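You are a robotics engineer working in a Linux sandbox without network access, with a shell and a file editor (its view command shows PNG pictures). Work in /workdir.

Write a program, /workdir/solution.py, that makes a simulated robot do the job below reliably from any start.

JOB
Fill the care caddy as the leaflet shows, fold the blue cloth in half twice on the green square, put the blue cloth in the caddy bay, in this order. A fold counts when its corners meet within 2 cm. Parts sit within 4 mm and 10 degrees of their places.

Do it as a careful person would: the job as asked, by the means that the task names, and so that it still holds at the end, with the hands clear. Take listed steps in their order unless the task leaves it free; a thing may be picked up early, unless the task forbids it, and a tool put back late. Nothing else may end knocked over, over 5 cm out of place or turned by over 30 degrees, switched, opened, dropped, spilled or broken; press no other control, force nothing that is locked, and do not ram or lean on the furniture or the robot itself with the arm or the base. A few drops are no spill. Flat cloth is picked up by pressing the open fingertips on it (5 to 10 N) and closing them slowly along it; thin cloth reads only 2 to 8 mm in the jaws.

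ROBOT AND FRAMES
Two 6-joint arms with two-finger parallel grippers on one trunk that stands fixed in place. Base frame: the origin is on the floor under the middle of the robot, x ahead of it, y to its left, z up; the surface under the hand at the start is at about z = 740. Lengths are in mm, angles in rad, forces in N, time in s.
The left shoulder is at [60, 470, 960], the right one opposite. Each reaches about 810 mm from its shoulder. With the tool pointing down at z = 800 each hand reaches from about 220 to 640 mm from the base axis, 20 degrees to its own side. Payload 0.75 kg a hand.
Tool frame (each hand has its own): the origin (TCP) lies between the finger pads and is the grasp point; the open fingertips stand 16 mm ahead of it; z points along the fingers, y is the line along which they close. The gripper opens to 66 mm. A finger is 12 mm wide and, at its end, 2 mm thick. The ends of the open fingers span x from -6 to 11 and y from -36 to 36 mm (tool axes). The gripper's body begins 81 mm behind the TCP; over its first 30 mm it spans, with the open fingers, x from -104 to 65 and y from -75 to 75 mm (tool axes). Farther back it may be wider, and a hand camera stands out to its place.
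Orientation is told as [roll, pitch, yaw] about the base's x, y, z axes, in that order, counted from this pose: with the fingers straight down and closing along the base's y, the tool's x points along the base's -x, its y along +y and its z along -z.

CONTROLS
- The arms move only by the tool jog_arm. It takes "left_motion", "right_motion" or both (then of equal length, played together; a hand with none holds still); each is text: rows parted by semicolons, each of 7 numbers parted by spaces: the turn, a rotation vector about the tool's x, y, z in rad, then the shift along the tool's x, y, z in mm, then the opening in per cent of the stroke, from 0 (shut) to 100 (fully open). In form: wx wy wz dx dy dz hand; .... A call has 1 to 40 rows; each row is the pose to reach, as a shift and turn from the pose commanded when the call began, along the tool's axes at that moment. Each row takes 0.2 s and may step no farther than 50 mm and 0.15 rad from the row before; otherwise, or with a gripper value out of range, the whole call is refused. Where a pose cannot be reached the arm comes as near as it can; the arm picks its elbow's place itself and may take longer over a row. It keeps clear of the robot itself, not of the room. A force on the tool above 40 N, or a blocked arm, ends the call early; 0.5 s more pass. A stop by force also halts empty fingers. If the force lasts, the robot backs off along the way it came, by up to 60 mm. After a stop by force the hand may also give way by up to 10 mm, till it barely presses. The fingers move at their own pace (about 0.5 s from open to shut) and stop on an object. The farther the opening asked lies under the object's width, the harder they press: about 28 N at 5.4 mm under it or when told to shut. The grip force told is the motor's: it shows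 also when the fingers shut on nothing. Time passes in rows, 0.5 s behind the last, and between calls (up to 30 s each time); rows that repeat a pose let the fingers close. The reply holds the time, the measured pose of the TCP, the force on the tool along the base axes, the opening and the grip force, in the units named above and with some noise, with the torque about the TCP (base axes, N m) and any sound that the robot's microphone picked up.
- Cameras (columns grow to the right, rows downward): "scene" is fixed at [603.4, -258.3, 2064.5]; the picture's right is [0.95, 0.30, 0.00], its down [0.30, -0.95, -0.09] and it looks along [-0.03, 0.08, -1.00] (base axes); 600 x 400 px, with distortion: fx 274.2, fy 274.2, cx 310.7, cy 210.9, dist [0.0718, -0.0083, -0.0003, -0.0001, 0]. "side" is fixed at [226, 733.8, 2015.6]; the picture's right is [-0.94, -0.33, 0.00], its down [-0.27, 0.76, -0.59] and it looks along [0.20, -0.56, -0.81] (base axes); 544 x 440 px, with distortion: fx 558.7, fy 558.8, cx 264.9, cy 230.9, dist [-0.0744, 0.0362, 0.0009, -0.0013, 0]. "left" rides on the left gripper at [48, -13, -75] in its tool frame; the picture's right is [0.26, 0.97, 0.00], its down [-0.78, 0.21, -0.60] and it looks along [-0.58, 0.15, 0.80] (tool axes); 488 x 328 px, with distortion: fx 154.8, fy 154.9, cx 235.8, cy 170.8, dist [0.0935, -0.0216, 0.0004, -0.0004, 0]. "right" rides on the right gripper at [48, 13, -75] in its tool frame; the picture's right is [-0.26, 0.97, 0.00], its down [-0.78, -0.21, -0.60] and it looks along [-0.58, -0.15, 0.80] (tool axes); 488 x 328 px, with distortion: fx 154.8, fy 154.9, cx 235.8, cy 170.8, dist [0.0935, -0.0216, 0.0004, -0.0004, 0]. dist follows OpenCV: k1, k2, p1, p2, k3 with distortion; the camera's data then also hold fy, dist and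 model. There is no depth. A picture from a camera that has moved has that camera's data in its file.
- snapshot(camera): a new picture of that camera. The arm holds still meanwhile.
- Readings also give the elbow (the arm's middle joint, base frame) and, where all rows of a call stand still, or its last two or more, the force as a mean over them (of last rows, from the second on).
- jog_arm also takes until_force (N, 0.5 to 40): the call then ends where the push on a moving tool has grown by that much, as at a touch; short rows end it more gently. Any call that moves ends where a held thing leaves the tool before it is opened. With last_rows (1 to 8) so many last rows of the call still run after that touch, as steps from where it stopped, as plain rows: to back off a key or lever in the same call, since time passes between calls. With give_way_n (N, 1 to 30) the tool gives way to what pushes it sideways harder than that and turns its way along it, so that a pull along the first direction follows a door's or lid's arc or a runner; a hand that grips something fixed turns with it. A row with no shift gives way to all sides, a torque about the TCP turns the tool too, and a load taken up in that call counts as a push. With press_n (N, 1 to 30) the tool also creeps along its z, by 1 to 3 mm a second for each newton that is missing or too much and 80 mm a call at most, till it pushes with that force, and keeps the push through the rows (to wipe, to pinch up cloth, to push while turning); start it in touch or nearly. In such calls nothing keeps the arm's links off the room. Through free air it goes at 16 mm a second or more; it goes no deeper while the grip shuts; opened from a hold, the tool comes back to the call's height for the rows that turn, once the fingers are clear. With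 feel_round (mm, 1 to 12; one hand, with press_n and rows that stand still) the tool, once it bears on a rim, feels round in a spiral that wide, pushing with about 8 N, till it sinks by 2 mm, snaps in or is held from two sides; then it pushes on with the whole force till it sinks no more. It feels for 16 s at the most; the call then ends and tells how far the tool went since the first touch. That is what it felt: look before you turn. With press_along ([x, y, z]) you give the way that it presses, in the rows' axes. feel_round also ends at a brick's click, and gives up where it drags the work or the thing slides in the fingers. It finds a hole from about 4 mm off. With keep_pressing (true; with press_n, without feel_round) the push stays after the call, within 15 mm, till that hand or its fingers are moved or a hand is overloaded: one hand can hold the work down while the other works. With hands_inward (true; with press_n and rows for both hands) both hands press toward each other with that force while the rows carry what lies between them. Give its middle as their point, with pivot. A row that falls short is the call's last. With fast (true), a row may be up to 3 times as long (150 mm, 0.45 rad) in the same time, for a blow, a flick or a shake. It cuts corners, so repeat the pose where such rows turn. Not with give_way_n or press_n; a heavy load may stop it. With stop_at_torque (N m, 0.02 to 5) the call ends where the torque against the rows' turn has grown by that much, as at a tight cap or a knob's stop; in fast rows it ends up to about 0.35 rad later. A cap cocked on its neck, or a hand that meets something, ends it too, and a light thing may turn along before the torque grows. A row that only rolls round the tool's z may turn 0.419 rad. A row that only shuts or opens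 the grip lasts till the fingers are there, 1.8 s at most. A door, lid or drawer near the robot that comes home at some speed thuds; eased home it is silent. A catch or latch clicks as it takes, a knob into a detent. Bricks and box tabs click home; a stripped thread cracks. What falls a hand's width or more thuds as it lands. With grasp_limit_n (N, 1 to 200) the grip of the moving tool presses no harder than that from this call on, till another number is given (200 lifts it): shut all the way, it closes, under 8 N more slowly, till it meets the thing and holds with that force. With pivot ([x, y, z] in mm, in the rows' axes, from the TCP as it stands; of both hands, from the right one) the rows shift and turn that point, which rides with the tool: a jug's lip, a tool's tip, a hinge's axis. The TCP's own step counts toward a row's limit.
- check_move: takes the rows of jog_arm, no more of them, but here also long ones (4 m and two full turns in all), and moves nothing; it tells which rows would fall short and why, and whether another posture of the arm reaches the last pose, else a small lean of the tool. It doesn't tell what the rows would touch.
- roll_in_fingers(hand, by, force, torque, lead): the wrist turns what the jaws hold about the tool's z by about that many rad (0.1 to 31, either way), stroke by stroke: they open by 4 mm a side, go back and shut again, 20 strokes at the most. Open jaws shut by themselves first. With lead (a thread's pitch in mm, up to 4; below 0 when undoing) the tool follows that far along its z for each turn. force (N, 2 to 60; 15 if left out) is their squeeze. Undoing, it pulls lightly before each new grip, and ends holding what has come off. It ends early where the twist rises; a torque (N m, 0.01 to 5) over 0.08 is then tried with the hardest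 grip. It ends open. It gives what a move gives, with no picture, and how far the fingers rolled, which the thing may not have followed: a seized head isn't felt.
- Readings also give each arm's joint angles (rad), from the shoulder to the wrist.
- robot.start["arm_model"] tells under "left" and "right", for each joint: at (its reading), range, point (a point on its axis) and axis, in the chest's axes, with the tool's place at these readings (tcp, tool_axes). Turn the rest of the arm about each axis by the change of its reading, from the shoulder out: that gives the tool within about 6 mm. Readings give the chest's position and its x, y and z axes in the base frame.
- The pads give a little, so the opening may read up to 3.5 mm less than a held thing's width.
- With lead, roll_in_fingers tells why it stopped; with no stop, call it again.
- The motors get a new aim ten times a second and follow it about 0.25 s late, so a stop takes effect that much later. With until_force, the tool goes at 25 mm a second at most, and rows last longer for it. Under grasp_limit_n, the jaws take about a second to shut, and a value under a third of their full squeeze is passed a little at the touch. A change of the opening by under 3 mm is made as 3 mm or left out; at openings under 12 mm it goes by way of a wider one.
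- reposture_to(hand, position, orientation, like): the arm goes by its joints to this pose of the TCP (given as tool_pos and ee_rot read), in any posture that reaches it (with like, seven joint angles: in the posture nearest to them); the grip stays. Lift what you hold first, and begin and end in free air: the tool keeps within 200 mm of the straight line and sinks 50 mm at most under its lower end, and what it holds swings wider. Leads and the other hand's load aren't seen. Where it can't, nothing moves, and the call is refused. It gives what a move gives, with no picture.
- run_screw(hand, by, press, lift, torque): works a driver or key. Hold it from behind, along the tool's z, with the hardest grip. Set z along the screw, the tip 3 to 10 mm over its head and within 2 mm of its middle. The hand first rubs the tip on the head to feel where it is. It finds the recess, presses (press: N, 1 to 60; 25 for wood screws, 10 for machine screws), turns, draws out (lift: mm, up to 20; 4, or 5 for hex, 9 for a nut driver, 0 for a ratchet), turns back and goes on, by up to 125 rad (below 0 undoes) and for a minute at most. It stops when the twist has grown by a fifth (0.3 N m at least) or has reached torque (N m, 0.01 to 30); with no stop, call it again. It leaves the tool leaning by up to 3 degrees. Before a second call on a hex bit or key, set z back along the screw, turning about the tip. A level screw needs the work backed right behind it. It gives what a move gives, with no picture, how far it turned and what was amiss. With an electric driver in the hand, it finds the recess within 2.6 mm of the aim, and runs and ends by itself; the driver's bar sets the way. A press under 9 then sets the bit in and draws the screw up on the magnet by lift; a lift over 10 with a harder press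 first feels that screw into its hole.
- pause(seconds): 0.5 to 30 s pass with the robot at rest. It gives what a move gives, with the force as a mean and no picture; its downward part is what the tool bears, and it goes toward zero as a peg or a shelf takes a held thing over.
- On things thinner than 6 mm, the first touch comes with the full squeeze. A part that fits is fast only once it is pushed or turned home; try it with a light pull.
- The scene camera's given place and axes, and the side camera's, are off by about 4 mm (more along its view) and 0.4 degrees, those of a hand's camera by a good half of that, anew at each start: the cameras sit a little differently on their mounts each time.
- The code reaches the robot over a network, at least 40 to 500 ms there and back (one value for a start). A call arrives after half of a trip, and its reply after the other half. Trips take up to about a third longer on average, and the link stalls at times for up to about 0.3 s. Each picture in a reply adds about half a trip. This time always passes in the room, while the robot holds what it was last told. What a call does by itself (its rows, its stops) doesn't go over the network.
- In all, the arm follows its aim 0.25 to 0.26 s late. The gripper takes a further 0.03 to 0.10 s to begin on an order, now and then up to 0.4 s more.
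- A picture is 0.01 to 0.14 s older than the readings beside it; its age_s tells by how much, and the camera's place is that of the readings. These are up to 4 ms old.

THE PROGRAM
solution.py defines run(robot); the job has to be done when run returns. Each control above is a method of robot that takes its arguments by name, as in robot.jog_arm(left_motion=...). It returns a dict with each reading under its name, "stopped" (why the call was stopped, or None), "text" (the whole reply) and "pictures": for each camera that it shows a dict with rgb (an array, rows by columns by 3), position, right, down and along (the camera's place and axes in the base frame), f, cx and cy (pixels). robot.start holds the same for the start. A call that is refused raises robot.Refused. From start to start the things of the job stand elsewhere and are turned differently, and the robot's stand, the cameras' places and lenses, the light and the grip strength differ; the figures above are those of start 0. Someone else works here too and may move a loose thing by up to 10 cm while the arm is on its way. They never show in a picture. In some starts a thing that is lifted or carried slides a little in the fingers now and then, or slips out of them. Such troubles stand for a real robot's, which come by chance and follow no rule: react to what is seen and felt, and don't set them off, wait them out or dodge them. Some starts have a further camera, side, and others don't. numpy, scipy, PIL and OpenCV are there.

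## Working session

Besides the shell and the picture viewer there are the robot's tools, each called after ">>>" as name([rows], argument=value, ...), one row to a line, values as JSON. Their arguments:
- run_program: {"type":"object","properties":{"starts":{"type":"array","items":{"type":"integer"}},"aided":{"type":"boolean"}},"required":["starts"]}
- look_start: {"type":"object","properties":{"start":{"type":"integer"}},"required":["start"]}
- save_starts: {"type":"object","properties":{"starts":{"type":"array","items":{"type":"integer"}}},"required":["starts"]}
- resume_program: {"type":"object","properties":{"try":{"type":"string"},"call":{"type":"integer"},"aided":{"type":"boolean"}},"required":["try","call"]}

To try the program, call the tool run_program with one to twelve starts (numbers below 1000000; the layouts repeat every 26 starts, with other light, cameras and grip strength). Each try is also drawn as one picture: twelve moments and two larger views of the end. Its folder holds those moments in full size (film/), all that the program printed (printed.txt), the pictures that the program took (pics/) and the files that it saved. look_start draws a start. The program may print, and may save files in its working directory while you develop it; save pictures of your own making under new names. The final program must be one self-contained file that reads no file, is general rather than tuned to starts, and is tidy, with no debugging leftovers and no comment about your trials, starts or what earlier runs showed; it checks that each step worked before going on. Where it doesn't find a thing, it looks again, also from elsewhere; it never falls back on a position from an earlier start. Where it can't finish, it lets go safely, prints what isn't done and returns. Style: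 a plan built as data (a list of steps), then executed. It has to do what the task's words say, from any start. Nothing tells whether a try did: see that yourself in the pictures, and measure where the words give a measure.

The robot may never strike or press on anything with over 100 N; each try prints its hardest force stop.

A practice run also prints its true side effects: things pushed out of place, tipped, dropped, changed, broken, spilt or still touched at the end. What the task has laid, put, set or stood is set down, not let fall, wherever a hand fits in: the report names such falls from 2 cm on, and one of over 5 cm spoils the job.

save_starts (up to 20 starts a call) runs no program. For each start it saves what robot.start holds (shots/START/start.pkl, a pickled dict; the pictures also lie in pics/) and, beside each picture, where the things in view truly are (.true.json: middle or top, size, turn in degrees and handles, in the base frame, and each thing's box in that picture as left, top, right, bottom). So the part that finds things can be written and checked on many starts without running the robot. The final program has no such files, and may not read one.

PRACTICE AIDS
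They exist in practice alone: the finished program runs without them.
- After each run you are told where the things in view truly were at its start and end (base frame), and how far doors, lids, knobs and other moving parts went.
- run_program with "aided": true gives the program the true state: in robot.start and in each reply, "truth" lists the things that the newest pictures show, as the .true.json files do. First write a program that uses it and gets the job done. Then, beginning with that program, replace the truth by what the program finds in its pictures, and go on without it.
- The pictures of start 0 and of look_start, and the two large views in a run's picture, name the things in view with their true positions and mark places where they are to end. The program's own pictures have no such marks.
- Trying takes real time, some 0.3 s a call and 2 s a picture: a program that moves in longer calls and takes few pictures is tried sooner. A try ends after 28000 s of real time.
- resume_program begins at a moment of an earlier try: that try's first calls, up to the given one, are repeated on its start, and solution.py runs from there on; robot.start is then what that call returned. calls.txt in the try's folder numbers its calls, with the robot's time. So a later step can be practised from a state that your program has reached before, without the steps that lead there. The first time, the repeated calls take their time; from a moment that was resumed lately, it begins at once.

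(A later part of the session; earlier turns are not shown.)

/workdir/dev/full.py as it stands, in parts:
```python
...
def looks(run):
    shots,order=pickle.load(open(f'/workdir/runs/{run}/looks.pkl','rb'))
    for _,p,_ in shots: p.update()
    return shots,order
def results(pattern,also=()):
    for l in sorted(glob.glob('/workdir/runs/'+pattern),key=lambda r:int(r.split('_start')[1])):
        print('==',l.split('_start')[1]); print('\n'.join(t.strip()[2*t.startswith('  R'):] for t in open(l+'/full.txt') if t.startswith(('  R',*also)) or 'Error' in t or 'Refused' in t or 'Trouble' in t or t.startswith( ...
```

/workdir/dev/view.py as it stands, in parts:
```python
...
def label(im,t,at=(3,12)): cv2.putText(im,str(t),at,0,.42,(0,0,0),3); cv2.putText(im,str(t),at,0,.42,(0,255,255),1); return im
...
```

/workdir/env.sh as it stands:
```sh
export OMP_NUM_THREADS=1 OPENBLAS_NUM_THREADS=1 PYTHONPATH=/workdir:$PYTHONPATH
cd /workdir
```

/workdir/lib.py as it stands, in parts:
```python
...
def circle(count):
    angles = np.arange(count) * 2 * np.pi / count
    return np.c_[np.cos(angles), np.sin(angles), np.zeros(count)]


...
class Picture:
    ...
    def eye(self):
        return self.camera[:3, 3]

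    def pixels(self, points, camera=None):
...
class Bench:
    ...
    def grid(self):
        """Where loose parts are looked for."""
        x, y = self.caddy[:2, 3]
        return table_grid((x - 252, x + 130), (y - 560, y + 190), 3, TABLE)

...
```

```bash
cd /workdir && . ./env.sh && cat dev/full.py && python -c "
from dev.full import *
results('100_*', also=('  r',))"
```

```text
"""Hooks that log the finished program's estimates against the truth (aided runs only)."""
from dev.view import *
import lib,pickle,os,glob
from dev.fold import enh,ri
from dev.filllib import errors,final,NAMES
lib.DEBUG=lambda *a:None
S=dict(order=None,shots=[])
def offset(b): return (b.square[:3,3]-b.robot.truth['green square']['top'])*[1,1,0]
def corners(b): return np.array(b.robot.truth['blue cloth']['own_corners'])+offset(b)
def true_cloth(b):
    c=corners(b)[S['order']]; return Cloth(c[:2].copy(),c[2:].copy())
def js(a): return str(ri(a)).replace(' ','')
def note(b,tag,*more):
    if 'blue cloth' not in b.robot.truth: return
    c=corners(b); k=b.cloth; t=b.robot.truth['blue cloth']
    if tag.startswith('open'):
        S['order']=[int(np.argmin(np.linalg.norm(c-q,axis=1))) for q in np.vstack([k.lower,k.upper])]
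        print('  R',tag,'err',js((np.vstack([k.lower,k.upper])-c[S['order']])[:,:2]),'top',t['top_z']-TABLE)
    elif tag=='strip':
        T=true_cloth(b); print('  R strip true A',js(T.gap(0)),'B',js(T.gap(1)),'seen',js(k.gap(0)),js(k.gap(1)),'err',js((np.vstack([k.upper,k.lower])-np.vstack([T.upper,T.lower]))[:,:2]),'DC %.0f top %.0f'%(norm(T.lower[0]-T.lower[1]),t['top_z']-TABLE),js(more[0]),'yaw %.0f'%bearing(T.frame(1)[:3,0]))
    elif tag.startswith('track'):
        T=true_cloth(b); print('  r',tag,'prior',js((more[1][:3,3]-T.lower[more[0]])[:2]),'err',js((k.lower-T.lower)[:,:2]))
    elif tag.startswith('place'):
        T=true_cloth(b); print('  r',tag,'err',js(apply(inverse(more[0]),(T.lower[1]+T.upper[1])/2)[:2]*-1),'in hand AD',js(([T.upper[0],T.lower[0]]-apply(b.right.tool,TIP))@more[0][:3,:3]))
    elif tag=='stack':
        d=c[:,None]-c[None]; o=c[S['order']]; bay=lib.bay_frame(b)[:3,3]
        print('  R stack spread %.0f/%.0f'%(np.linalg.norm(d[...,:2],axis=2).max(),np.linalg.norm(d,axis=2).max()),'DCAB',js(o-on_table(o[[1,3]].mean(0))),'top %.0f open %s'%(t['top_z']-TABLE,t['lies_open']),'from bay',js((np.mean(t['corners'],0)+offset(b)-bay)[:2]))
lib.NOTE=note
def checkpoint(b,name):
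    pickle.dump(S['order'],open('order.pkl','wb')); b.robot.checkpoint((b,S['order']),name)
lib.CHECKPOINT=checkpoint
lib.REPORT=lambda b: b.robot.truth and print('  survey',errors(b))
_look=Arm.look
def look(arm):
    p=_look(arm); t=arm.robot.truth.get('blue cloth'); S['shots'].append((len(arm.robot.log)+arm.robot.base,p,t)); return p
Arm.look=look
def start_number(): return int(os.getcwd().split('start')[-1])
def restore(robot,run,name,which=-1):
    import re
    d=f'/workdir/runs/{run:03d}_start{start_number()}'; n=[int(m) for m in re.findall(rf'== checkpoint (\d+) .*{name}',open(d+'/full.txt').read())][which]
    b,S['order']=robot.restore(f'{d}/ck_{n:04d}.pkl'); b.robot=b.left.robot=b.right.robot=robot; return b
def logged(f):
    def run(robot):
        try: f(robot)
        finally:
            for _,p,_ in S['shots']: p.rgb=None
            pickle.dump((S['shots'],S['order']),open('looks.pkl','wb'))
    return run
def looks(run):
    shots,order=pickle.load(open(f'/workdir/runs/{run}/looks.pkl','rb'))
    for _,p,_ in shots: p.update()
    return shots,order
def results(pattern,also=()):
    for l in sorted(glob.glob('/workdir/runs/'+pattern),key=lambda r:int(r.split('_start')[1])):
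        print('==',l.split('_start')[1]); print('\n'.join(t.strip()[2*t.startswith('  R'):] for t in open(l+'/full.txt') if t.startswith(('  R',*also)) or 'Error' in t or 'Refused' in t or 'Trouble' in t or t.startswith(('Stopped','looking','the '))))
== 1
open 0.67 err [[6,-2],[2,0],[-1,-2],[0,0]] top 5.0
open 0.67 err [[10,-3],[1,2],[1,-2],[4,1]] top 3.0
r track 1 prior [0,-11] err [[-2,1],[-3,4]]
r track 1 prior [3,0] err [[-2,1],[-2,2]]
r track 0 prior [6,0] err [[6,0],[-4,2]]
strip true A [8,6] B [0,4] seen [2,5] [0,3] err [[0,0],[1,-1],[6,0],[1,0]] DC 282 top 18 [136,137,139,139,140,143,139] yaw 7
r place 1 err [-1,1] in hand AD [[0,0,6],[1,-2,1]]
r place 0 err [0,2] in hand AD [[-1,-2,5],[1,-2,0]]
stack spread 8/17 DCAB [[-3,1,7],[0,-1,1],[-8,0,16],[0,1,2]] top 26 open 0.29 from bay [-82,-638]
== 5
open 0.08 err [[7,5],[1,4],[2,0],[2,1]] top 11.0
open 0.17 err [[10,1],[2,4],[3,0],[1,-2]] top 3.0
open 0.08 err [[13,1],[2,4],[2,1],[2,-4]] top 3.0
r track 1 prior [-3,-11] err [[0,3],[0,1]]
r track 1 prior [11,-2] err [[1,2],[-1,-2]]
r track 1 prior [28,5] err [[-1,3],[-7,-1]]
strip true A [18,8] B [7,7] seen [17,6] [8,7] err [[1,2],[3,2],[2,1],[2,2]] DC 282 top 17 [137,139,142,148,149,114,83] yaw 8
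fix A [16. 23. 18.]
r track 1 prior [16,7] err [[0,3],[0,-5]]
r track 1 prior [5,5] err [[-1,2],[-2,-6]]
raise Trouble(f"the {arm.name} arm was stopped: {arm.reply['stopped'] or 'out of reach'}")
lib.Trouble: the right arm was stopped: out of reach
== 7
open 0.00 err [[8,-5],[3,1],[3,3],[1,3]] top 3.0
open 0.65 err [[12,-5],[2,2],[11,-5],[3,-1]] top 3.0
open 0.84 err [[6,-5],[0,1],[3,-1],[-2,1]] top 3.0
r track 1 prior [-5,-13] err [[-1,0],[-2,1]]
r track 1 prior [-1,0] err [[-1,1],[-2,2]]
r track 1 prior [18,0] err [[-2,2],[-6,4]]
strip true A [19,2] B [-1,7] seen [14,1] [1,5] err [[-2,1],[1,-4],[3,1],[-1,-2]] DC 281 top 17 [140,142,145,146,145,146,143] yaw 4
r place 1 err [0,-1] in hand AD [[-2,4,2],[3,-3,9]]
r place 0 err [2,1] in hand AD [[-3,3,1],[3,-4,9]]
stack spread 17/18 DCAB [[-4,14,8],[0,-2,1],[6,8,14],[0,2,2]] top 26 open 0.29 from bay [-146,-588]
== 8
open 0.00 err [[12,-3],[2,4],[0,-4],[0,-6]] top 7.0
open 0.73 err [[9,-4],[1,3],[9,-5],[2,1]] top 3.0
open 0.76 err [[17,-3],[0,5],[13,-4],[-4,0]] top 3.0
r track 1 prior [9,-10] err [[-1,2],[-5,5]]
r track 1 prior [3,0] err [[-1,2],[-5,4]]
r track 1 prior [19,5] err [[0,4],[-8,6]]
strip true A [19,5] B [14,1] seen [20,7] [15,2] err [[3,-1],[-1,0],[1,1],[-1,-1]] DC 282 top 19 [145,143,146,150,149,148,149] yaw 7
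fix A [13. 23. 34.]
r track 1 prior [-11,11] err [[-1,-6],[-2,-28]]
r track 0 prior [-19,17] err [[-19,17],[-2,-19]]
strip true A [13,-7] B [16,-2] seen [5,0] [15,3] err [[6,-3],[-3,3],[12,5],[-1,-1]] DC 260 top 20 [121,126,131,139,140,141,146] yaw 9
slid [21.6 -0.   0. ]
strip true A [13,-6] B [16,-2] seen [11,0] [15,1] err [[5,-4],[-2,2],[6,3],[0,-1]] DC 264 top 20 [118,122,126,134,135,137,141] yaw 9
fix B [12. 21. 18.]
r track 0 prior [1,-30] err [[4,1],[1,-30]]
r track 0 prior [-8,-31] err [[4,1],[-8,-31]]
strip true A [14,1] B [2,-11] seen [22,6] [4,3] err [[7,-5],[-2,14],[-2,-1],[-3,0]] DC 254 top 25 [132,127,126,125,126,121,118] yaw 7
fix A [12. 23. 34.]
r track 0 prior [11,-5] err [[11,-5],[-1,0]]
r track 0 prior [11,-5] err [[11,-5],[-1,0]]
strip true A [28,30] B [3,-8] seen [13,28] [1,1] err [[-16,-1],[-6,11],[-1,0],[-4,3]] DC 259 top 24 [118,120,121,125,126,126,123] yaw 9
slid [29.3 -0.   0. ]
strip true A [28,30] B [4,-9] seen [16,26] [7,0] err [[-14,2],[-2,11],[-1,0],[-4,2]] DC 261 top 23 [125,127,125,127,129,127,125] yaw 10
fix A [16. 12. 18.]
r track 0 prior [38,-20] err [[38,-20],[9,-19]]
r track 0 prior [38,-20] err [[38,-20],[9,-19]]
strip true A [39,26] B [-4,-1] seen [13,11] [-21,13] err [[-10,2],[2,12],[19,-6],[21,3]] DC 266 top 23 [106,108,113,117,119,116,120] yaw 16
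slid [24.8 -0.   0. ]
strip true A [38,26] B [-4,-2] seen [24,21] [-17,9] err [[-10,-6],[6,7],[3,-10],[22,2]] DC 266 top 22 [119,116,113,113,111,109,102] yaw 16
fix A [12. 13. 34.]
r track 0 prior [45,-17] err [[45,-17],[25,-17]]
r track 0 prior [45,-17] err [[45,-17],[25,-17]]
strip true A [41,23] B [-5,-1] seen [-1,14] [-23,9] err [[-16,-11],[5,9],[27,-2],[25,7]] DC 268 top 25 [101,103,107,107,109,106,108] yaw 24
slid [37. -0.  0.]
strip true A [42,23] B [-5,-3] seen [0,17] [-19,8] err [[-15,-14],[6,9],[26,-1],[23,5]] DC 265 top 25 [111,109,107,108,106,104,99] yaw 25
fix B [44. 15. 18.]
strip true A [42,24] B [-5,4] seen [19,24] [2,0] err [[-18,-15],[4,0],[2,-4],[-4,1]] DC 267 top 25 [115,114,113,114,113,111,106] yaw 26
slid [27.6 -0.   0. ]
strip true A [41,23] B [-1,4] seen [21,31] [5,2] err [[-14,-16],[3,1],[1,0],[-3,0]] DC 270 top 25 [135,133,131,133,133,132,126] yaw 26
the corners of the first fold do not meet
== 18
open 0.00 err [[6,1],[2,3],[10,-4],[2,1]] top 3.0
open 0.89 err [[10,-1],[0,5],[4,0],[1,1]] top 3.0
r track 1 prior [-3,-9] err [[1,4],[3,5]]
r track 1 prior [10,-1] err [[1,4],[1,4]]
r track 1 prior [9,3] err [[1,4],[-2,4]]
strip true A [4,22] B [4,11] seen [5,19] [7,10] err [[2,6],[2,1],[2,4],[-1,2]] DC 281 top 38 [124,127,125,126,128,131,103] yaw 1
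fix A [24. 14. 18.]
r track 1 prior [-1,5] err [[0,4],[0,-2]]
r track 0 prior [0,4] err [[0,4],[0,-2]]
strip true A [16,7] B [3,11] seen [18,5] [6,11] err [[2,5],[3,1],[0,2],[-1,2]] DC 276 top 33 [123,123,121,122,126,120,99] yaw 1
fix A [15. 24. 18.]
r track 0 prior [0,1] err [[0,1],[0,-1]]
r track 0 prior [0,1] err [[0,1],[0,-1]]
strip true A [0,4] B [4,8] seen [4,3] [6,7] err [[4,4],[1,2],[0,3],[0,3]] DC 274 top 30 [121,121,121,122,124,124,101] yaw 0
r place 1 err [3,1] in hand AD [[-3,0,7],[-5,2,4]]
r place 0 err [3,1] in hand AD [[-3,-3,8],[-4,0,5]]
stack spread 12/16 DCAB [[9,4,12],[-1,-2,1],[3,0,16],[1,2,3]] top 45 open 0.24 from bay [-136,-573]
== 24
open 0.42 err [[2,-1],[6,-5],[0,-3],[2,-1]] top 7.0
open 0.96 err [[12,-3],[-1,2],[3,-2],[-4,0]] top 3.0
r track 0 prior [-14,-26] err [[-14,-26],[-1,-23]]
r track 0 prior [-12,-26] err [[-12,-26],[-1,-23]]
r track 0 prior [4,-25] err [[4,-25],[-3,-20]]
strip true A [5,24] B [14,-1] seen [8,24] [15,1] err [[3,-1],[-1,-1],[1,-1],[-2,-2]] DC 282 top 19 [142,146,147,148,148,145,144] yaw -1
fix A [22. 12. 18.]
r track 1 prior [12,-14] err [[1,3],[2,-13]]
r track 0 prior [7,-2] err [[7,-2],[2,-17]]
strip true A [14,4] B [11,1] seen [10,0] [11,3] err [[-3,5],[0,-1],[1,1],[0,-3]] DC 274 top 17 [134,136,139,142,142,139,138] yaw 2
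r place 1 err [-1,-1] in hand AD [[-3,7,4],[0,2,1]]
r place 1 err [-3,-1] in hand AD [[-4,4,5],[-1,3,1]]
stack spread 10/15 DCAB [[3,0,9],[-5,0,1],[0,-2,15],[5,0,3]] top 34 open 0.27 from bay [-140,-546]
== 27
N2
open 0.67 err [[6,-2],[3,-2],[5,0],[0,0]] top 5.0
open 0.67 err [[3,-6],[1,-1],[-1,-1],[4,2]] top 3.0
r track 1 prior [-7,-16] err [[-1,0],[-4,0]]
r track 1 prior [0,0] err [[-1,0],[-4,1]]
r track 0 prior [-4,-2] err [[-4,-2],[-4,1]]
strip true A [-1,3] B [-19,6] seen [1,2] [-16,7] err [[2,0],[3,0],[0,0],[0,-2]] DC 281 top 20 [138,131,132,130,131,130,131] yaw 2
fix B [41. 16. 18.]
r track 1 prior [1,-2] err [[3,7],[1,-4]]
r track 0 prior [2,-1] err [[3,7],[2,-1]]
strip true A [-13,25] B [10,-12] seen [-11,26] [17,-8] err [[3,-3],[7,3],[1,-1],[0,-1]] DC 277 top 19 [124,125,128,132,135,138,136] yaw 2
fix A [42. 12. 18.]
r track 1 prior [1,-15] err [[-1,1],[7,-10]]
r track 0 prior [9,-3] err [[9,-3],[5,-12]]
strip true A [22,6] B [-5,4] seen [19,7] [-3,7] err [[3,-1],[2,0],[5,0],[1,-3]] DC 273 top 19 [135,136,136,132,131,133,134] yaw 3
fix A [14. 22. 18.]
r track 1 prior [20,-3] err [[-1,2],[0,-7]]
r track 0 prior [10,1] err [[10,1],[-1,-9]]
raise Trouble(f"the {arm.name} arm was stopped: {arm.reply['stopped'] or 'out of reach'}")
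lib.Trouble: the right arm was stopped: out of reach
== 31
N2
open 0.00 err [[11,5],[2,4],[4,-1],[6,1]] top 11.0
open 0.00 err [[13,-1],[1,4],[3,-1],[3,-7]] top 3.0
open 0.00 err [[14,-1],[1,4],[2,-2],[1,-8]] top 3.0
r track 1 prior [-2,-11] err [[2,4],[-3,1]]
r track 1 prior [-2,2] err [[0,4],[-3,3]]
r track 0 prior [-3,3] err [[-3,3],[-3,3]]
strip true A [3,10] B [-6,-3] seen [2,12] [1,3] err [[-1,-1],[3,6],[0,2],[-4,0]] DC 282 top 24 [141,134,128,127,131,123,99] yaw -3
r place 1 err [-1,-4] in hand AD [[-1,-3,7],[-3,1,10]]
r place 0 err [-1,-4] in hand AD [[-2,-3,7],[-5,-2,11]]
stack spread 8/16 DCAB [[1,-4,6],[3,2,1],[-4,2,15],[-3,-2,3]] top 29 open 0.29 from bay [-131,-594]
== 33
N2
open 0.00 err [[9,-5],[3,1],[3,2],[2,1]] top 3.0
open 0.70 err [[6,-5],[0,0],[6,-2],[0,0]] top 3.0
open 0.68 err [[11,-4],[1,2],[9,-3],[-4,0]] top 3.0
r track 1 prior [-4,-22] err [[-2,1],[3,1]]
r track 1 prior [4,-2] err [[-2,1],[3,0]]
r track 0 prior [5,-1] err [[5,-1],[0,0]]
strip true A [9,5] B [-1,8] seen [5,5] [0,8] err [[1,-1],[1,0],[6,0],[0,0]] DC 282 top 28 [126,121,121,122,128,135,139] yaw -1
r place 1 err [0,-1] in hand AD [[4,-3,2],[8,-9,9]]
r place 0 err [0,0] in hand AD [[4,-4,3],[7,-10,10]]
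stack spread 9/16 DCAB [[-4,3,8],[0,-2,1],[-8,1,15],[0,2,2]] top 36 open 0.27 from bay [-153,-575]
== 34
N2
open 0.00 err [[12,-3],[2,3],[0,-2],[0,-5]] top 7.0
open 0.77 err [[6,-4],[1,3],[1,-3],[0,1]] top 3.0
open 0.69 err [[15,-3],[1,4],[2,-3],[-3,0]] top 3.0
r track 1 prior [2,-12] err [[-1,3],[3,6]]
r track 1 prior [11,-2] err [[1,2],[1,4]]
r track 1 prior [29,4] err [[-1,3],[-6,4]]
strip true A [19,14] B [3,14] seen [16,12] [4,14] err [[4,3],[2,-1],[8,2],[0,-1]] DC 282 top 25 [135,136,139,145,148,146,143] yaw 10
fix B [19. 11. 18.]
r track 1 prior [-13,-9] err [[9,20],[-9,0]]
r track 0 prior [-9,0] err [[9,20],[-9,0]]
strip true A [14,11] B [3,0] seen [17,12] [12,-3] err [[4,-1],[4,3],[0,0],[-5,4]] DC 269 top 16 [129,132,132,135,137,137,132] yaw 14
slid [45.7 -0.   0. ]
strip true A [14,10] B [3,0] seen [16,12] [13,-8] err [[3,-1],[5,1],[0,1],[-7,7]] DC 270 top 16 [71,141,139,140,141,139,133] yaw 13
fix B [13. 30. 18.]
r track 0 prior [2,-31] err [[-1,5],[2,-31]]
r track 1 prior [-7,-24] err [[-4,21],[-5,1]]
strip true A [14,9] B [4,3] seen [15,13] [-17,-17] err [[4,-2],[4,0],[2,0],[21,25]] DC 255 top 23 [0,113,138,135,131,128,123] yaw 8
fix B [42. 40. 18.]
r track 0 prior [-19,-50] err [[3,0],[-19,-50]]
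r track 1 prior [-2,-22] err [[-1,16],[-3,3]]
strip true A [15,9] B [8,12] seen [16,13] [-13,-17] err [[5,0],[3,-1],[2,1],[18,32]] DC 240 top 36 [0,0,138,138,135,134,132] yaw 9
fix B [38. 39. 18.]
r track 0 prior [-24,-33] err [[2,1],[-24,-33]]
r track 0 prior [-16,-16] err [[2,1],[-16,-16]]
strip true A [15,10] B [4,6] seen [14,14] [17,-14] err [[3,-1],[34,-13],[2,2],[17,3]] DC 211 top 33 [0,0,139,137,134,131,128] yaw 10
fix B [11. 36. 34.]
r track 0 prior [23,-41] err [[-9,-25],[23,-41]]
r track 0 prior [14,-26] err [[-7,-22],[14,-26]]
strip true A [14,11] B [-4,15] seen [15,-2] [-13,-13] err [[2,-2],[36,-20],[2,-17],[42,10]] DC 237 top 27 [0,54,145,135,123,111,101] yaw 0
fix B [38. 36. 18.]
r track 0 prior [-13,-46] err [[4,-16],[-13,-46]]
r track 1 prior [1,-25] err [[0,2],[-13,0]]
strip true A [14,10] B [-2,34] seen [15,14] [-10,4] err [[3,-2],[15,-9],[0,0],[23,22]] DC 227 top 28 [0,0,139,135,132,126,121] yaw 2
the corners of the first fold do not meet
r place 0 err [-24,34] in hand AD [[-3,1,7],[-2,0,2]]
r place 0 err [-24,36] in hand AD [[-5,0,7],[-3,0,2]]
stack spread 59/60 DCAB [[44,-24,12],[0,-14,9],[44,-26,14],[0,14,3]] top 35 open 0.29 from bay [-139,-542]
== 44
N2
open 0.00 err [[13,-4],[2,-1],[10,-7],[1,0]] top 3.0
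open 0.00 err [[11,-1],[2,3],[2,0],[6,-1]] top 3.0
r track 0 prior [-24,-23] err [[-24,-23],[4,-22]]
r track 0 prior [-22,-23] err [[-22,-23],[3,-22]]
r track 0 prior [-22,-23] err [[-22,-23],[3,-22]]
strip true A [-5,35] B [0,13] seen [-6,27] [-1,12] err [[-2,1],[3,0],[-2,-7],[4,0]] DC 281 top 41 [129,133,136,132,138,118,89] yaw -7
fix A [36. 12. 18.]
r track 1 prior [-6,-8] err [[-2,2],[7,-2]]
r track 0 prior [-1,1] err [[-1,1],[7,-3]]
strip true A [22,5] B [0,12] seen [22,8] [1,13] err [[-1,-2],[2,0],[-1,1],[1,0]] DC 273 top 33 [123,124,120,120,123,124,107] yaw -9
fix A [12. 22. 34.]
r track 1 prior [7,-8] err [[-1,4],[0,-1]]
r track 0 prior [-1,3] err [[-1,3],[0,-2]]
strip true A [9,23] B [-2,9] seen [18,13] [0,9] err [[8,11],[2,0],[-3,2],[0,0]] DC 273 top 29 [130,122,121,121,125,123,111] yaw -7
fix A [15. 18. 18.]
r track 1 prior [13,-9] err [[-2,3],[-1,-5]]
r track 0 prior [1,-3] err [[1,-3],[1,-11]]
strip true A [4,23] B [-2,9] seen [4,16] [-1,9] err [[-1,7],[2,1],[-2,0],[1,1]] DC 271 top 27 [121,115,115,116,120,110,46] yaw -3
slid [  0.  -22.3   0. ]
strip true A [5,24] B [-5,4] seen [11,14] [-1,4] err [[5,11],[1,2],[-2,1],[-4,2]] DC 273 top 24 [124,119,119,122,128,99,41] yaw -1
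r place 1 err [1,-5] in hand AD [[0,-3,16],[-4,4,3]]
r place 0 err [1,-1] in hand AD [[-2,-5,15],[-6,4,3]]
stack spread 13/14 DCAB [[-3,-2,7],[4,-2,1],[-3,10,6],[-4,2,1]] top 40 open 0.31 from bay [-149,-552]
== 50
N2
open 0.42 err [[16,-4],[1,2],[13,-7],[2,-1]] top 7.0
open 0.93 err [[7,-7],[0,2],[2,-4],[3,-1]] top 4.0
r track 0 prior [-18,-24] err [[-18,-24],[1,-16]]
r track 1 prior [-17,-25] err [[-2,-2],[0,0]]
r track 1 prior [32,0] err [[0,0],[-8,-1]]
strip true A [27,3] B [-1,16] seen [15,2] [0,13] err [[-1,2],[-4,-7],[10,4],[-7,-4]] DC 281 top 27 [127,138,140,145,147,146,146] yaw 10
fix B [23. 12. 18.]
r track 1 prior [1,3] err [[11,19],[-3,0]]
r track 0 prior [-2,-1] err [[11,19],[-2,-1]]
raise Trouble(f"the {arm.name} arm was stopped: {arm.reply['stopped'] or 'out of reach'}")
lib.Trouble: the right arm was stopped: out of reach
```

```bash
cd /workdir && . ./env.sh && cat /tmp/v1.py; cat dev/view.py | head -60; python - <<'E'
from dev.full import *
for s in (8,27):
    shots,order=looks(f'100_start{s}')
    for i,(n,p,t) in enumerate(shots[:24]):
        print(s,i,n,np.round(p.eye[:3,3]) if hasattr(p,'eye') else None, None if t is None else np.array(t['own_corners'])[order].tolist())
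E
```

```text
from dev.full import *
import sys
shots,order=looks(sys.argv[1]); ims=[]
for n,p,t in shots:
    if int(sys.argv[2])<=n<=int(sys.argv[3]):
        im=np.ascontiguousarray(p.raw[...,::-1])
        for q in t['own_corners']: cv2.circle(im,tuple(p.pixels(np.array(q)).round().astype(int)),3,(0,0,255),1)
        ims.append(label(np.ascontiguousarray(im[::-1,::-1]),str(n)))
grid(ims,3)
from lib import *
def bgr(p,gain=200,gam=.8): return (p.rgb[...,::-1].clip(0,9)**gam*gain).clip(0,255).astype(np.uint8).copy()
def grid(ims,cols,out='/workdir/v/a.png',sc=1):
    ims=[cv2.resize(i,None,fx=sc,fy=sc,interpolation=cv2.INTER_AREA if sc<1 else cv2.INTER_CUBIC) for i in ims]
    H=max(i.shape[0] for i in ims);W=max(i.shape[1] for i in ims)
    ims=[cv2.copyMakeBorder(i,0,H-i.shape[0]+2,0,W-i.shape[1]+2,0) for i in ims]
    while len(ims)%cols: ims.append(ims[0]*0)
    cv2.imwrite(out,np.vstack([np.hstack(ims[i:i+cols]) for i in range(0,len(ims),cols)]))
def label(im,t,at=(3,12)): cv2.putText(im,str(t),at,0,.42,(0,0,0),3); cv2.putText(im,str(t),at,0,.42,(0,255,255),1); return im
def top(p,xr,yr,res=1.5,z=TABLE,gain=200):
    """view from above: x up, y to the left"""
    x,y=np.meshgrid(np.arange(xr[1],xr[0],-res),np.arange(yr[1],yr[0],-res),indexing='ij')
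    uv=p.pixels(np.stack([x,y,x*0+z],-1)); im=p.sample(p.rgb,uv)*(0.3+0.7*p.shows(uv))[...,None]
    return (im[...,::-1].clip(0,9)**.8*gain).clip(0,255).astype(np.uint8).copy()
def top_px(P,xr,yr,res=1.5): return (int(round((yr[1]-P[1])/res)),int(round((xr[1]-P[0])/res)))
def overlay(p,part,F,half=40,sc=3,edges=True):
    u,v=p.pixels(apply(F,UP*min(part.height,60)/2)).round(); im=cv2.resize(cv2.getRectSubPix(bgr(p),(2*half+1,2*half+1),(float(u),float(v))),None,fx=sc,fy=sc,interpolation=cv2.INTER_CUBIC)
    if edges:
        e=part.edges(apply(inverse(F),p.eye)).moved(F); h=p.find_edges(e,1.5); at=p.pixels(e.points); ok=h.found&(abs(np.sum((at-h.pixels)*h.across,1))<1)
        for q,o in zip((at-[u,v]+half+.5)*sc-.5,ok): cv2.circle(im,tuple(q.round().astype(int).tolist()),1,(255,0,0) if o else (0,0,255),-1)
    return im
def from_truth(cal,truth,p): return apply(cal.caddy@inverse(flat_pose(*truth['care caddy']['centre'][:2],0,DECK)),p)Traceback (most recent call last):
  File "<stdin>", line 5, in <module>
IndexError: too many indices for array: array is 1-dimensional, but 2 were indexed
```

```bash
cd /workdir && . ./env.sh && cat src/30_picture.py src/20_arm.py; python - <<'E'
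from dev.full import *
for s in (8,27):
    shots,order=looks(f'100_start{s}')
    for i,(n,p,t) in enumerate(shots[:22]):
        if t is not None and i>5: print(s,i,n,np.round(p.eye), np.array(t['own_corners'])[order].astype(int).tolist())
E
```

```text
# ---------------------------------------------------------------- pictures

def camera_pose(data):
    u, _, vt = np.linalg.svd(np.array([data["right"], data["down"], data["along"]], float).T)
    return pose(data["position"], u @ vt)


def white_of(rgb):
    """How a camera renders the light grey of the table, judged from the pale things in one picture."""
    pixels = rgb.reshape(-1, 3)[::5].astype(np.float32)
    bright, dim = pixels.max(1), pixels.min(1)
    pale = (bright - dim < 0.25 * bright) & (bright < 253)
    if pale.sum() < 200:
        return np.full(3, max(np.percentile(bright, 90), 60), np.float32)
    cast = np.median(pixels[pale & (dim >= np.percentile(dim[pale], 75))], 0)
    return np.float32(cast / cast.mean() * max(np.percentile(dim, 94), 120))


class Picture:
    """A picture with its camera, scaled to make the table white; one from a hand follows its arm's calibration."""

    def __init__(self, data, arm=None):
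        self.focal = np.array([data["f"], data.get("fy", data["f"])], float)
        self.centre = np.array([data["cx"], data["cy"]], float) - 0.5
        self.dist = np.array(data.get("dist", np.zeros(5)), float)
        self.camera = camera_pose(data)
        self.arm = arm
        self.raw = data["rgb"]
        self.size = self.raw.shape[:2]
        if arm:
            self.reading, self.joints, self.width = self.camera @ inverse(arm.told_mount), arm.joints, arm.width
            self.update()
        else:
            self.hidden, self.rgb = np.zeros(self.size, np.uint8), self.raw / white_of(self.raw)

    def update(self):
        self.tool = self.arm.corrected(self.reading, self.joints)
        self.camera = self.tool @ self.arm.true_mount()
        self.hidden, self.rgb = finger_mask(self), self.raw / self.arm.white

    @property
    def eye(self):
        return self.camera[:3, 3]

    def pixels(self, points, camera=None):
        local = apply(inverse(self.camera if camera is None else camera), points)
        depth = np.maximum(local[..., 2], 0.05 * np.hypot(local[..., 0], local[..., 1]) + 1e-6)
        x, y = local[..., 0] / depth, local[..., 1] / depth
        k1, k2, p1, p2, k3 = self.dist
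        r2 = np.minimum(x * x + y * y, 3.6)
        gain = 1 + r2 * (k1 + r2 * (k2 + r2 * k3))
        bent = np.stack([x * gain + 2 * p1 * x * y + p2 * (r2 + 2 * x * x),
                         y * gain + p1 * (r2 + 2 * y * y) + 2 * p2 * x * y], -1)
        return bent * self.focal + self.centre

    def rays(self, pixels):
        flat = (np.asarray(pixels, float).reshape(-1, 2) - self.centre) / self.focal
        flat = cv2.undistortPointsIter(flat[:, None], np.eye(3), self.dist, None, None, (3, 30, 1e-9))[:, 0]
        return unit(np.c_[flat, np.ones(len(flat))] @ self.camera[:3, :3].T)

    def on_plane(self, pixels, z):
        rays = self.rays(pixels)
        return self.eye + rays * (z - self.eye[2]) / np.minimum(rays[:, 2:], -1e-3)

    def sample(self, layer, pixels, outside=0.0):
        flat = pixels.reshape(-1, 2).astype(np.float32)
        count = len(flat)
        flat = np.resize(flat, (count // 1024 + 1, 1024, 2))
        values = cv2.remap(layer, flat, None, cv2.INTER_LINEAR, borderValue=(outside,) * 4)
        return values.reshape(-1, *layer.shape[2:])[:count].reshape(pixels.shape[:-1] + layer.shape[2:])

    def shows(self, pixels):
        return self.sample(self.hidden, pixels, 255) == 0

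    def find_edges(self, edges, reach):
        """Look across each expected edge for the place where its colour signal falls off."""
        at = self.pixels(edges.points)
        along = self.pixels(edges.points + 0.1 * edges.tangents) - at
        across = unit(np.c_[-along[:, 1], along[:, 0]])
        across *= np.sign(np.sum(across * (self.pixels(edges.points + 0.1 * edges.normals) - at), 1))[:, None]
        steps = np.arange(-reach - 1.5, reach + 1.51, 0.25)
        probes = at[:, None] + across[:, None] * steps[:, None]
        signal = np.einsum("nsc,nc->ns", self.sample(self.rgb, probes), edges.colours[:, :3])
        signal = np.maximum(signal + edges.colours[:, 3:], -0.03)
        fall = ndimage.gaussian_filter1d(signal[:, :-8] - signal[:, 8:], 1.5, axis=1)
        steps, rows = steps[4:-4], np.arange(len(at))
        peaks = np.zeros(fall.shape, bool)
        peaks[:, 1:-1] = (fall[:, 1:-1] >= fall[:, :-2]) & (fall[:, 1:-1] > fall[:, 2:])
        best = np.argmax(fall * peaks * np.exp(-0.5 * (steps / reach) ** 2), 1).clip(1, len(steps) - 2)
        before, peak, after = (fall[rows, best + k] for k in (-1, 0, 1))
        offset = steps[best] + 0.25 * np.clip(0.5 * (before - after) / np.minimum(before - 2 * peak + after, -1e-6), -1, 1)
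        visible = self.shows(probes[:, ::3]).all(1)
        return EdgeHits(at + across * offset[:, None], across, visible, visible & peaks[rows, best] & (peak > 0.035))


@dataclass
class Edges:
    """Points on expected edges; each one's colour signal is higher behind its normal than ahead of it."""
    points: np.ndarray
    tangents: np.ndarray
    normals: np.ndarray
    colours: np.ndarray

    @staticmethod
    def of(points, tangents, normals, colour):
        shape = np.shape(points)
        return Edges(*(np.broadcast_to(np.asarray(a, float), shape) for a in (points, tangents, normals)),
                     np.tile(SIGNALS[colour], (shape[0], 1)))

    @staticmethod
    def join(parts):
        return Edges(*(np.vstack(arrays) for arrays in zip(*(vars(part).values() for part in parts))))

    def moved(self, frame):
        axes = frame[:3, :3].T
        return Edges(apply(frame, self.points), self.tangents @ axes, self.normals @ axes, self.colours)

    def only(self, chosen):
        return Edges(*(array[chosen] for array in vars(self).values()))


@dataclass
class EdgeHits:
    pixels: np.ndarray
    across: np.ndarray
    visible: np.ndarray
    found: np.ndarray

    def misses(self, pixels):
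        return np.sum((pixels - self.pixels) * self.across, 1)[self.found]


SIGNALS = {                       # weights of red, green, blue and one that make a colour stand out from the table
    "red": (1.0, -0.6, -0.4, 0), "yellow": (0.5, 0.5, -1.0, 0), "purple": (0.6, -1.1, 0.5, 0),
    "orange": (1.0, 0.0, -1.0, 0), "green": (-1.0, 1.3, -0.3, 0), "blue": (-0.6, -0.4, 1.0, 0),
    "dark": (-0.33, -0.34, -0.33, 1), "light": (0.33, 0.34, 0.33, 0),
}


def signal_of(rgb, colour):
    return rgb @ np.float32(SIGNALS[colour][:3]) + SIGNALS[colour][3]


def rim(centre, radius, colour, count=24):
    around = circle(count)
    return Edges.of(np.asarray(centre) + radius * around, np.cross(UP, around), around, colour)


def rectangle(half_x, half_y, colour, spacing):
    sides = []
    for normal, depth, half in (((1, 0, 0), half_x, half_y), ((-1, 0, 0), half_x, half_y),
                                ((0, 1, 0), half_y, half_x), ((0, -1, 0), half_y, half_x)):
        tangent = np.cross(UP, normal)
        places = np.arange(-half + spacing / 2, half, spacing)[:, None]
        sides.append(Edges.of(depth * np.array(normal) + places * tangent, tangent, normal, colour))
    return Edges.join(sides)


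def descend(misses, values, tolerance, rounds=2):
    """Robust least squares for values that are expected within about one of zero."""
    for _ in range(rounds):
        miss = misses(values)
        if not len(miss):
            break
        slopes = np.array([misses(values + 1e-3 * step) - miss for step in np.eye(len(values))]).T / 1e-3
        weights = 1 / (1 + (miss / (tolerance + np.median(np.abs(miss)))) ** 2) / max(tolerance, 1) ** 2
        normal = slopes.T @ (weights[:, None] * slopes) + np.eye(len(values))
        values = values - np.linalg.solve(normal, slopes.T @ (weights * miss) + values)
    return values


def fit(edges_of, guess, pictures, spread, reaches, axes=np.eye(3)):
    """The pose near the guess at which a thing's edges lie on those in the pictures, and the share that then do.

    edges_of(eye) gives them in its own frame; spread tells how far it may be off along and about the axes (mm, degrees).
    """
    def frame_at(values):
        shift, twist = np.reshape(values * spread, (2, 3)) @ axes.T
        return pose(guess[:3, 3] + shift, turn(np.radians(twist)) @ guess[:3, :3])

    def misses(values):
        frame = frame_at(values)
        return np.concatenate([hits.misses(picture.pixels(apply(frame, points))) for picture, points, hits in terms])

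    values = np.zeros(6)
    for reach in reaches:
        terms, frame = [], frame_at(values)
        for picture in pictures:
            edges = edges_of(apply(inverse(frame), picture.eye))
            terms.append((picture, edges.points, picture.find_edges(edges.moved(frame), reach)))
        values = descend(misses, values, reach / 4)
    visible = sum(hits.visible.sum() for _, _, hits in terms)
    return frame_at(values), np.sum(np.abs(misses(values)) < 0.8) / max(visible, 12)


# ---------------------------------------------------------------- arms

UPPER_ARM, FOREARM, HAND = 305.85, 300.0, 199.7
UPPER_ARM_RISE = 1.3748           # elevation of the upper arm at joint reading zero
STROKE = 66.0                     # opening of the gripper
JOINTS = [0, 1, 3, 4, 5, 6]       # the robot lists a seventh joint that does not move
SAG = np.radians([0.0, -0.22, -0.17, 0.0, 0.0, 0.0])        # how far a joint's aim has to lead it,
FRICTION = np.radians([0.17, 0.55, 0.3, 0.3, 0.2, 0.28])    # for its load and in the way it moves
AGILITY = np.radians([0.3, 0.07, 0.14, 0.8, 0.8, 0.8])      # how much of a fine correction each joint takes on
MAX_ROWS = 40


class Arm:
    """One arm: its kinematics, the errors of its readings, and its motions in true coordinates."""

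    def __init__(self, robot, name):
        self.robot, self.name = robot, name
        self.sign = 1 if name == "right" else -1
        model = robot.start["arm_model"][name]
        self.shoulder = np.round(robot.start["chest position"], -1) + model["point"][1]
        self.limits = np.array(model["range"])[JOINTS]
        self.errors = np.zeros(15)      # joint offsets, shift of the base, shift and turn of the camera
        self.opening, self.snapped = STROKE, False
        self.drag = 4.0                 # what friction alone reads as an upward force while the tool sinks
        self.white = white_of(robot.start["pictures"][name]["rgb"])
        self.take_readings(robot.start)
        self.command, self.doubt = self.reading, 0.2
        self.mount = self.told_mount = inverse(self.reading) @ camera_pose(robot.start["pictures"][name])

    def take_readings(self, reply):
        axes = Rotation.from_euler("xyz", reply[f"{self.name}_ee_rot"]).as_matrix() @ FINGERS_DOWN
        self.reading = pose(reply[f"{self.name}_tool_pos"], axes)
        self.joints = np.array(reply[f"{self.name}_joint angles"])[JOINTS]
        self.width = reply[f"{self.name}_gripper_width"]
        self.force = np.array(reply[f"{self.name}_contact_force"])
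        self.reply = reply

    def forward(self, joints):
        """The pose of the tool of a faultless arm at these joint angles."""
        sign = self.sign
        axes = turn([0, 0, sign * joints[0]])
        wrist = self.shoulder + axes @ turn([0, joints[1] - UPPER_ARM_RISE, 0])[:, 0] * UPPER_ARM
        axes = axes @ turn([0, joints[1] + joints[2] - np.pi / 2, 0])
        wrist = wrist + axes[:, 0] * FOREARM
        axes = axes @ turn([sign * joints[3], 0, 0]) @ turn([0, joints[4] + np.pi / 2, 0])
        axes = axes @ turn([0, 0, sign * joints[5]])
        return pose(wrist + axes[:, 2] * HAND, axes)

    def backward(self, tool):
        """The joint angles of a faultless arm for this pose, stretched out if it is too far."""
        wrist = tool[:3, 3] - HAND * tool[:3, 2] - self.shoulder
        heading = np.arctan2(wrist[1], wrist[0])
        span = np.clip(norm(wrist), 60, UPPER_ARM + FOREARM - 1)
        rise = np.arctan2(wrist[2], np.hypot(wrist[0], wrist[1]))
        upper = rise + np.arccos((UPPER_ARM ** 2 + span ** 2 - FOREARM ** 2) / (2 * UPPER_ARM * span))
        fore = rise - np.arccos((FOREARM ** 2 + span ** 2 - UPPER_ARM ** 2) / (2 * FOREARM * span))
        axes = turn([0, 0, heading]) @ turn([0, -fore, 0])
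        along, side, above = axes.T @ tool[:3, 2]
        roll, pitch = np.arctan2(side, -above), np.arccos(np.clip(along, -1, 1))
        rest = (axes @ turn([roll, 0, 0]) @ turn([0, pitch + np.pi / 2, 0])).T @ tool[:3, 0]
        shoulder = UPPER_ARM_RISE - upper
        return np.array([self.sign * heading, shoulder, np.pi / 2 - shoulder - fore,
                         self.sign * roll, pitch, self.sign * np.arctan2(rest[1], rest[0])])

    def true_pose(self, joints, errors=None):
        errors = self.errors if errors is None else errors
        return shifted(self.forward(joints + errors[:6]), errors[6:9])

    def corrected(self, reading, joints, errors=None):
        """Where the tool truly is when it is read at this pose."""
        return self.true_pose(joints, errors) @ inverse(self.forward(joints)) @ reading

    def true_mount(self, errors=None):
        errors = self.errors if errors is None else errors
        return pose(self.mount[:3, 3] + errors[9:12], turn(errors[12:15]) @ self.mount[:3, :3])

    def joints_for(self, tool):
        """The joint readings at which the tool truly has this pose."""
        return self.backward(shifted(tool, -self.errors[6:9])) - self.errors[:6]

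    @property
    def tool(self):
        return self.corrected(self.reading, self.joints)

    def heading_to(self, point):
        return bearing(np.asarray(point)[:2] - self.shoulder[:2])

    def slack(self, tool):
        """How far this pose is inside the arm's comfortable range (mm, or as much at the joints)."""
        joints = self.joints_for(tool)
        span = norm(tool[:3, 3] - HAND * tool[:3, 2] - self.shoulder - self.errors[6:9])
        room = min(np.min(joints - self.limits[:, 0]), np.min(self.limits[:, 1] - joints)) - 0.1
        wrist = min(joints[4] - 0.3, 2.2 - abs(joints[3]))
        return min(592 - span, 150 * min(room, wrist))

    def jog(self, path, openings=None, **options):
        """Send the arm through these joint readings, one for each row."""
        openings = [self.opening] * len(path) if openings is None else list(openings)
        for first in range(0, len(path), MAX_ROWS):
            rows, back = [], inverse(self.command)
            for joints, opening in zip(path[first:first + MAX_ROWS], openings[first:]):
                goal = self.forward(joints)
                step = back @ goal
                rows.append(" ".join(f"{v:.4f}" for v in
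                                     (*turn_vector(step), *step[:3, 3], 100 * opening / STROKE)))
            self.take_readings(self.robot.jog_arm(**{f"{self.name}_motion": ";".join(rows)}, **options))
            self.opening = opening
            self.snapped |= any(sound in self.reply["text"] for sound in ("snap", "click"))
            # Rows count from the robot's own aim, which it moves untold when it halts or presses.
            halted = self.reply["stopped"] or "out of reach" in self.reply["text"]
            self.command = self.reading if halted else goal
            if "press_n" in options and not halted:
                sunk = self.reading[2, 3] - 1.8 * options["press_n"] - goal[2, 3]
                along = goal[:3, :3] @ options.get("press_along", UP)
                self.command = shifted(goal, along * sunk / along[2])
            self.doubt = 1.0 if halted or "press_n" in options else self.doubt
            if halted:
                return False
        return True

    def aim(self):
        return self.backward(self.command)

    def free_move(self, way, speed):
        """A move through free air; how far it ends from its goal tells where the robot's aim has got to."""
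        arrived = self.follow(way, speed)
        if arrived:
            miss = self.reading @ inverse(self.forward(way(1)))
            self.command = blend(self.command, miss @ self.command, self.doubt)
            self.doubt = max(self.doubt / (1 + self.doubt), 0.2)
        return arrived

    def follow(self, way, speed, keep_lead=False, **options):
        """Move along way(0..1), which gives joint readings, easing in and out."""
        shares = np.linspace(0, 1, 41)
        samples = [self.forward(way(s)) for s in shares]
        times = np.cumsum([0] + [max(norm(b[:3, 3] - a[:3, 3]) / min(speed * 0.2, 44),
                                     norm(turn_vector(b @ inverse(a))) / 0.125, 1e-6)
                                 for a, b in zip(samples, samples[1:])])
        count = int(np.ceil(times[-1])) + 3
        pace = np.minimum(np.minimum(np.arange(1, count + 1), np.arange(count, 0, -1)) / 2.5, 1)
        first_lead, path = self.aim() - way(0), []
        for row, s in enumerate(np.interp(np.cumsum(pace) / pace.sum(), times / times[-1], shares)):
            moving = np.clip((way(s) - way(max(s - 0.1, 0))) / np.radians(0.1), -1, 1)
            taken_up = 0 if keep_lead else min((row + 1) / 4, 1)
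            path.append(way(s) + (1 - taken_up) * first_lead + taken_up * (SAG + moving * FRICTION))
        return self.jog(path, **options)

    def arc(self, first, last):
        """The shortest way of the joints between two poses, lifted where it would dip under its ends."""
        start, goal, heights = self.joints_for(first), self.joints_for(last), (first[2, 3], last[2, 3])

        def way(s):
            between = self.true_pose(start + s * (goal - start))
            return self.joints_for(shifted(between, UP * max(np.interp(s, (0, 1), heights) - between[2, 3], 0)))
        return way

    def swing(self, tool, speed=220):
        return self.free_move(self.arc(self.tool, tool), speed)

    def lift(self, height, speed=150):
        """Go straight up to a height."""
        tool = self.tool
        return self.free_move(lambda s: self.joints_for(shifted(tool, s * (height - tool[2, 3]) * UP)), speed)

    def trace(self, way, speed=150, **options):
        """Move the tool through the poses way(0..1), beginning where it is."""
        return self.follow(lambda s: self.joints_for(way(s)), speed, **options)

    def line(self, tool, speed=150, **options):
        start = self.tool
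        return self.trace(lambda s: blend(start, tool, s), speed, **options)

    def creep(self, shift, speed=30, **options):
        """Go on by a short straight step with the joints loaded as they are."""
        return self.line(shifted(self.tool, shift), speed, keep_lead=True, **options)

    def miss(self, tool, point, allowed, at=None):
        """How far the tool is from a pose: a point of it seen from above, and its axes, in shares of what is allowed."""
        at = self.tool if at is None else at
        across, lean = allowed
        return np.r_[(apply(tool, point) - apply(at, point))[:2] / across,
                     np.degrees(turn_vector(tool @ inverse(at))) / [lean, lean, 2.0]]

    def steer(self, tool, point, allowed, sink=0.0):
        """One step against the miss, and down by sink; the wrist, which sticks least, does the most."""
        here = self.true_pose(self.joints)
        slopes = np.array([self.miss(tool, point, allowed, here) -
                           self.miss(tool, point, allowed, self.true_pose(self.joints + 1e-3 * step))
                           for step in np.diag(AGILITY)]).T / 1e-3
        change = AGILITY * (slopes.T @ np.linalg.solve(slopes @ slopes.T + 0.1 * np.eye(5), self.miss(tool, point, allowed)))
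        change *= 0.85 * min(1, np.radians(3) / np.abs(change).max())
        if sink:
            there = self.true_pose(self.joints + change)
            change = self.joints_for(shifted(there, (apply(here, point) - apply(there, point) - sink)[2] * UP)) - self.joints
        way = np.sign(change) * (np.abs(change) > np.radians(0.06))
        lead = self.aim() - self.joints
        return self.jog([self.aim() + change + way * np.clip(0.6 * FRICTION - way * (lead - SAG), 0, 1.5 * FRICTION)])

    def settle(self, tool, point, allowed, tries=6):
        """Work off what friction leaves of the miss; allowed holds mm across and degrees of lean."""
        for _ in range(tries):
            miss = self.miss(tool, point, allowed)
            if max(norm(miss[:2]), norm(miss[2:4]), abs(miss[4])) < 1:
                return True
            self.steer(tool, point, allowed)
        return False

    def lower(self, tool, point, allowed, push=4.0, step=4.0):
        """Steer down to a pose in short steps, until it is reached, something snaps or it takes more than push (N)."""
        def gap():
            return (apply(self.tool, point) - apply(tool, point))[2]

        for _ in range(int(gap() / step + push / 2) + 6):
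            before = gap()
            if before < 1.0 or self.snapped or not self.steer(tool, point, allowed, min(before, step)):
                return
            print("      step gap %.1f drag %.1f" % (gap(), self.drag), (apply(self.tool, point) - apply(tool, point))[:2], self.force)
            if before - gap() > 0.6 * step:
                self.drag += 0.25 * np.clip(self.force[2] - self.drag, -2, 2)
            elif self.force[2] > self.drag + push:
                return

    def set_opening(self, opening, rows=1, **options):
        openings = np.linspace(self.opening, opening, rows + 1)[1:]
        return self.jog([self.aim()] * rows, openings, **options)

    def look(self):
        return Picture(self.robot.snapshot(camera=self.name)["pictures"][self.name], self)


8 6 15 [ 425.  435. 1054.] [[481, 2, 741], [470, -280, 741], [764, -15, 743], [753, -295, 741]]
8 7 18 [ 538.  -28. 1050.] [[481, 2, 741], [470, -280, 741], [764, -15, 743], [753, -295, 741]]
8 8 20 [403. -17. 956.] [[481, 2, 741], [470, -280, 741], [764, -15, 743], [753, -295, 741]]
8 9 22 [ 398.   23. 1056.] [[481, 2, 741], [470, -280, 741], [764, -15, 743], [753, -295, 741]]
8 10 24 [388. 128. 991.] [[481, 2, 741], [470, -280, 741], [764, -15, 743], [753, -295, 741]]
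8 11 27 [ 445. -526.  975.] [[481, 2, 741], [470, -280, 741], [764, -15, 743], [753, -295, 741]]
8 12 29 [ 362. -773.  984.] [[481, 2, 741], [470, -280, 741], [764, -15, 743], [753, -295, 741]]
8 13 31 [ 344. -409. 1036.] [[481, 2, 741], [470, -280, 741], [764, -15, 743], [753, -295, 741]]
8 14 33 [ 294. -602. 1029.] [[481, 2, 741], [470, -280, 741], [764, -15, 743], [753, -295, 741]]
8 15 35 [ 365. -252.  989.] [[481, 2, 741], [470, -280, 741], [764, -15, 743], [753, -295, 741]]
8 16 37 [ 418. -563. 1032.] [[481, 2, 741], [470, -280, 741], [764, -15, 743], [753, -295, 741]]
8 17 40 [ 468. -174. 1131.] [[481, 2, 741], [470, -280, 741], [764, -15, 743], [753, -295, 741]]
8 18 50 [ 357. -470. 1133.] [[354, -315, 741], [349, -596, 741], [635, -323, 743], [632, -605, 741]]
8 19 62 [ 358. -470. 1130.] [[339, -325, 741], [347, -607, 741], [623, -323, 743], [630, -603, 741]]
8 20 65 [ 598. -388.  897.] [[339, -325, 741], [347, -607, 741], [623, -323, 743], [630, -603, 741]]
8 21 70 [ 441. -486. 1002.] [[347, -318, 741], [352, -599, 741], [475, -447, 920], [379, -614, 741]]
27 6 15 [281. 224. 961.] [[265, -106, 741], [363, -365, 741], [529, -8, 743], [630, -271, 741]]
27 7 18 [ 462.  -46. 1033.] [[265, -106, 741], [363, -365, 741], [529, -8, 743], [630, -271, 741]]
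27 8 20 [327. -47. 958.] [[265, -106, 741], [363, -365, 741], [529, -8, 743], [630, -271, 741]]
27 9 22 [ 369.   85. 1061.] [[265, -106, 741], [363, -365, 741], [529, -8, 743], [630, -271, 741]]
27 10 24 [ 234.   76. 1041.] [[265, -106, 741], [363, -365, 741], [529, -8, 743], [630, -271, 741]]
27 11 27 [ 439. -469. 1046.] [[265, -106, 741], [363, -365, 741], [529, -8, 743], [630, -271, 741]]
27 12 29 [ 311. -826.  987.] [[265, -106, 741], [363, -365, 741], [529, -8, 743], [630, -271, 741]]
27 13 31 [ 399. -480. 1045.] [[265, -106, 741], [363, -365, 741], [529, -8, 743], [630, -271, 741]]
27 14 34 [ 358. -533. 1035.] [[265, -106, 741], [363, -365, 741], [529, -8, 743], [630, -271, 741]]
27 15 36 [ 274. -249.  988.] [[265, -106, 741], [363, -365, 741], [529, -8, 743], [630, -271, 741]]
27 16 38 [ 384. -539. 1032.] [[265, -106, 741], [363, -365, 741], [529, -8, 743], [630, -271, 741]]
27 17 41 [ 370. -211. 1126.] [[265, -106, 741], [363, -365, 741], [529, -8, 743], [630, -271, 741]]
27 18 50 [ 322. -470. 1131.] [[290, -330, 741], [307, -609, 741], [571, -317, 743], [589, -598, 741]]
27 19 53 [ 589. -361.  898.] [[290, -330, 741], [307, -609, 741], [571, -317, 743], [589, -598, 741]]
27 20 58 [ 392. -480. 1005.] [[300, -320, 741], [311, -599, 741], [419, -450, 921], [303, -613, 753]]
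27 21 60 [ 300. -379.  915.] [[299, -320, 741], [311, -599, 741], [333, -355, 831], [291, -592, 741]]
```

```bash
cd /workdir && . ./env.sh && python - <<'E'
from dev.full import *
ims=[]
for s,ns in ((8,(62,70,72)),(27,(50,58,60))):
    shots,order=looks(f'100_start{s}')
    for n,p,t in shots:
        if n in ns:
            im=np.ascontiguousarray(p.raw[...,::-1])
            for q in t['own_corners']: cv2.circle(im,tuple(p.pixels(np.array(q)).round().astype(int)),3,(0,0,255),1)
            ims.append(label(np.ascontiguousarray(im[::-1,::-1]),f'{s}:{n}'))
grid(ims,3)
E
```

```text
(no output)
```

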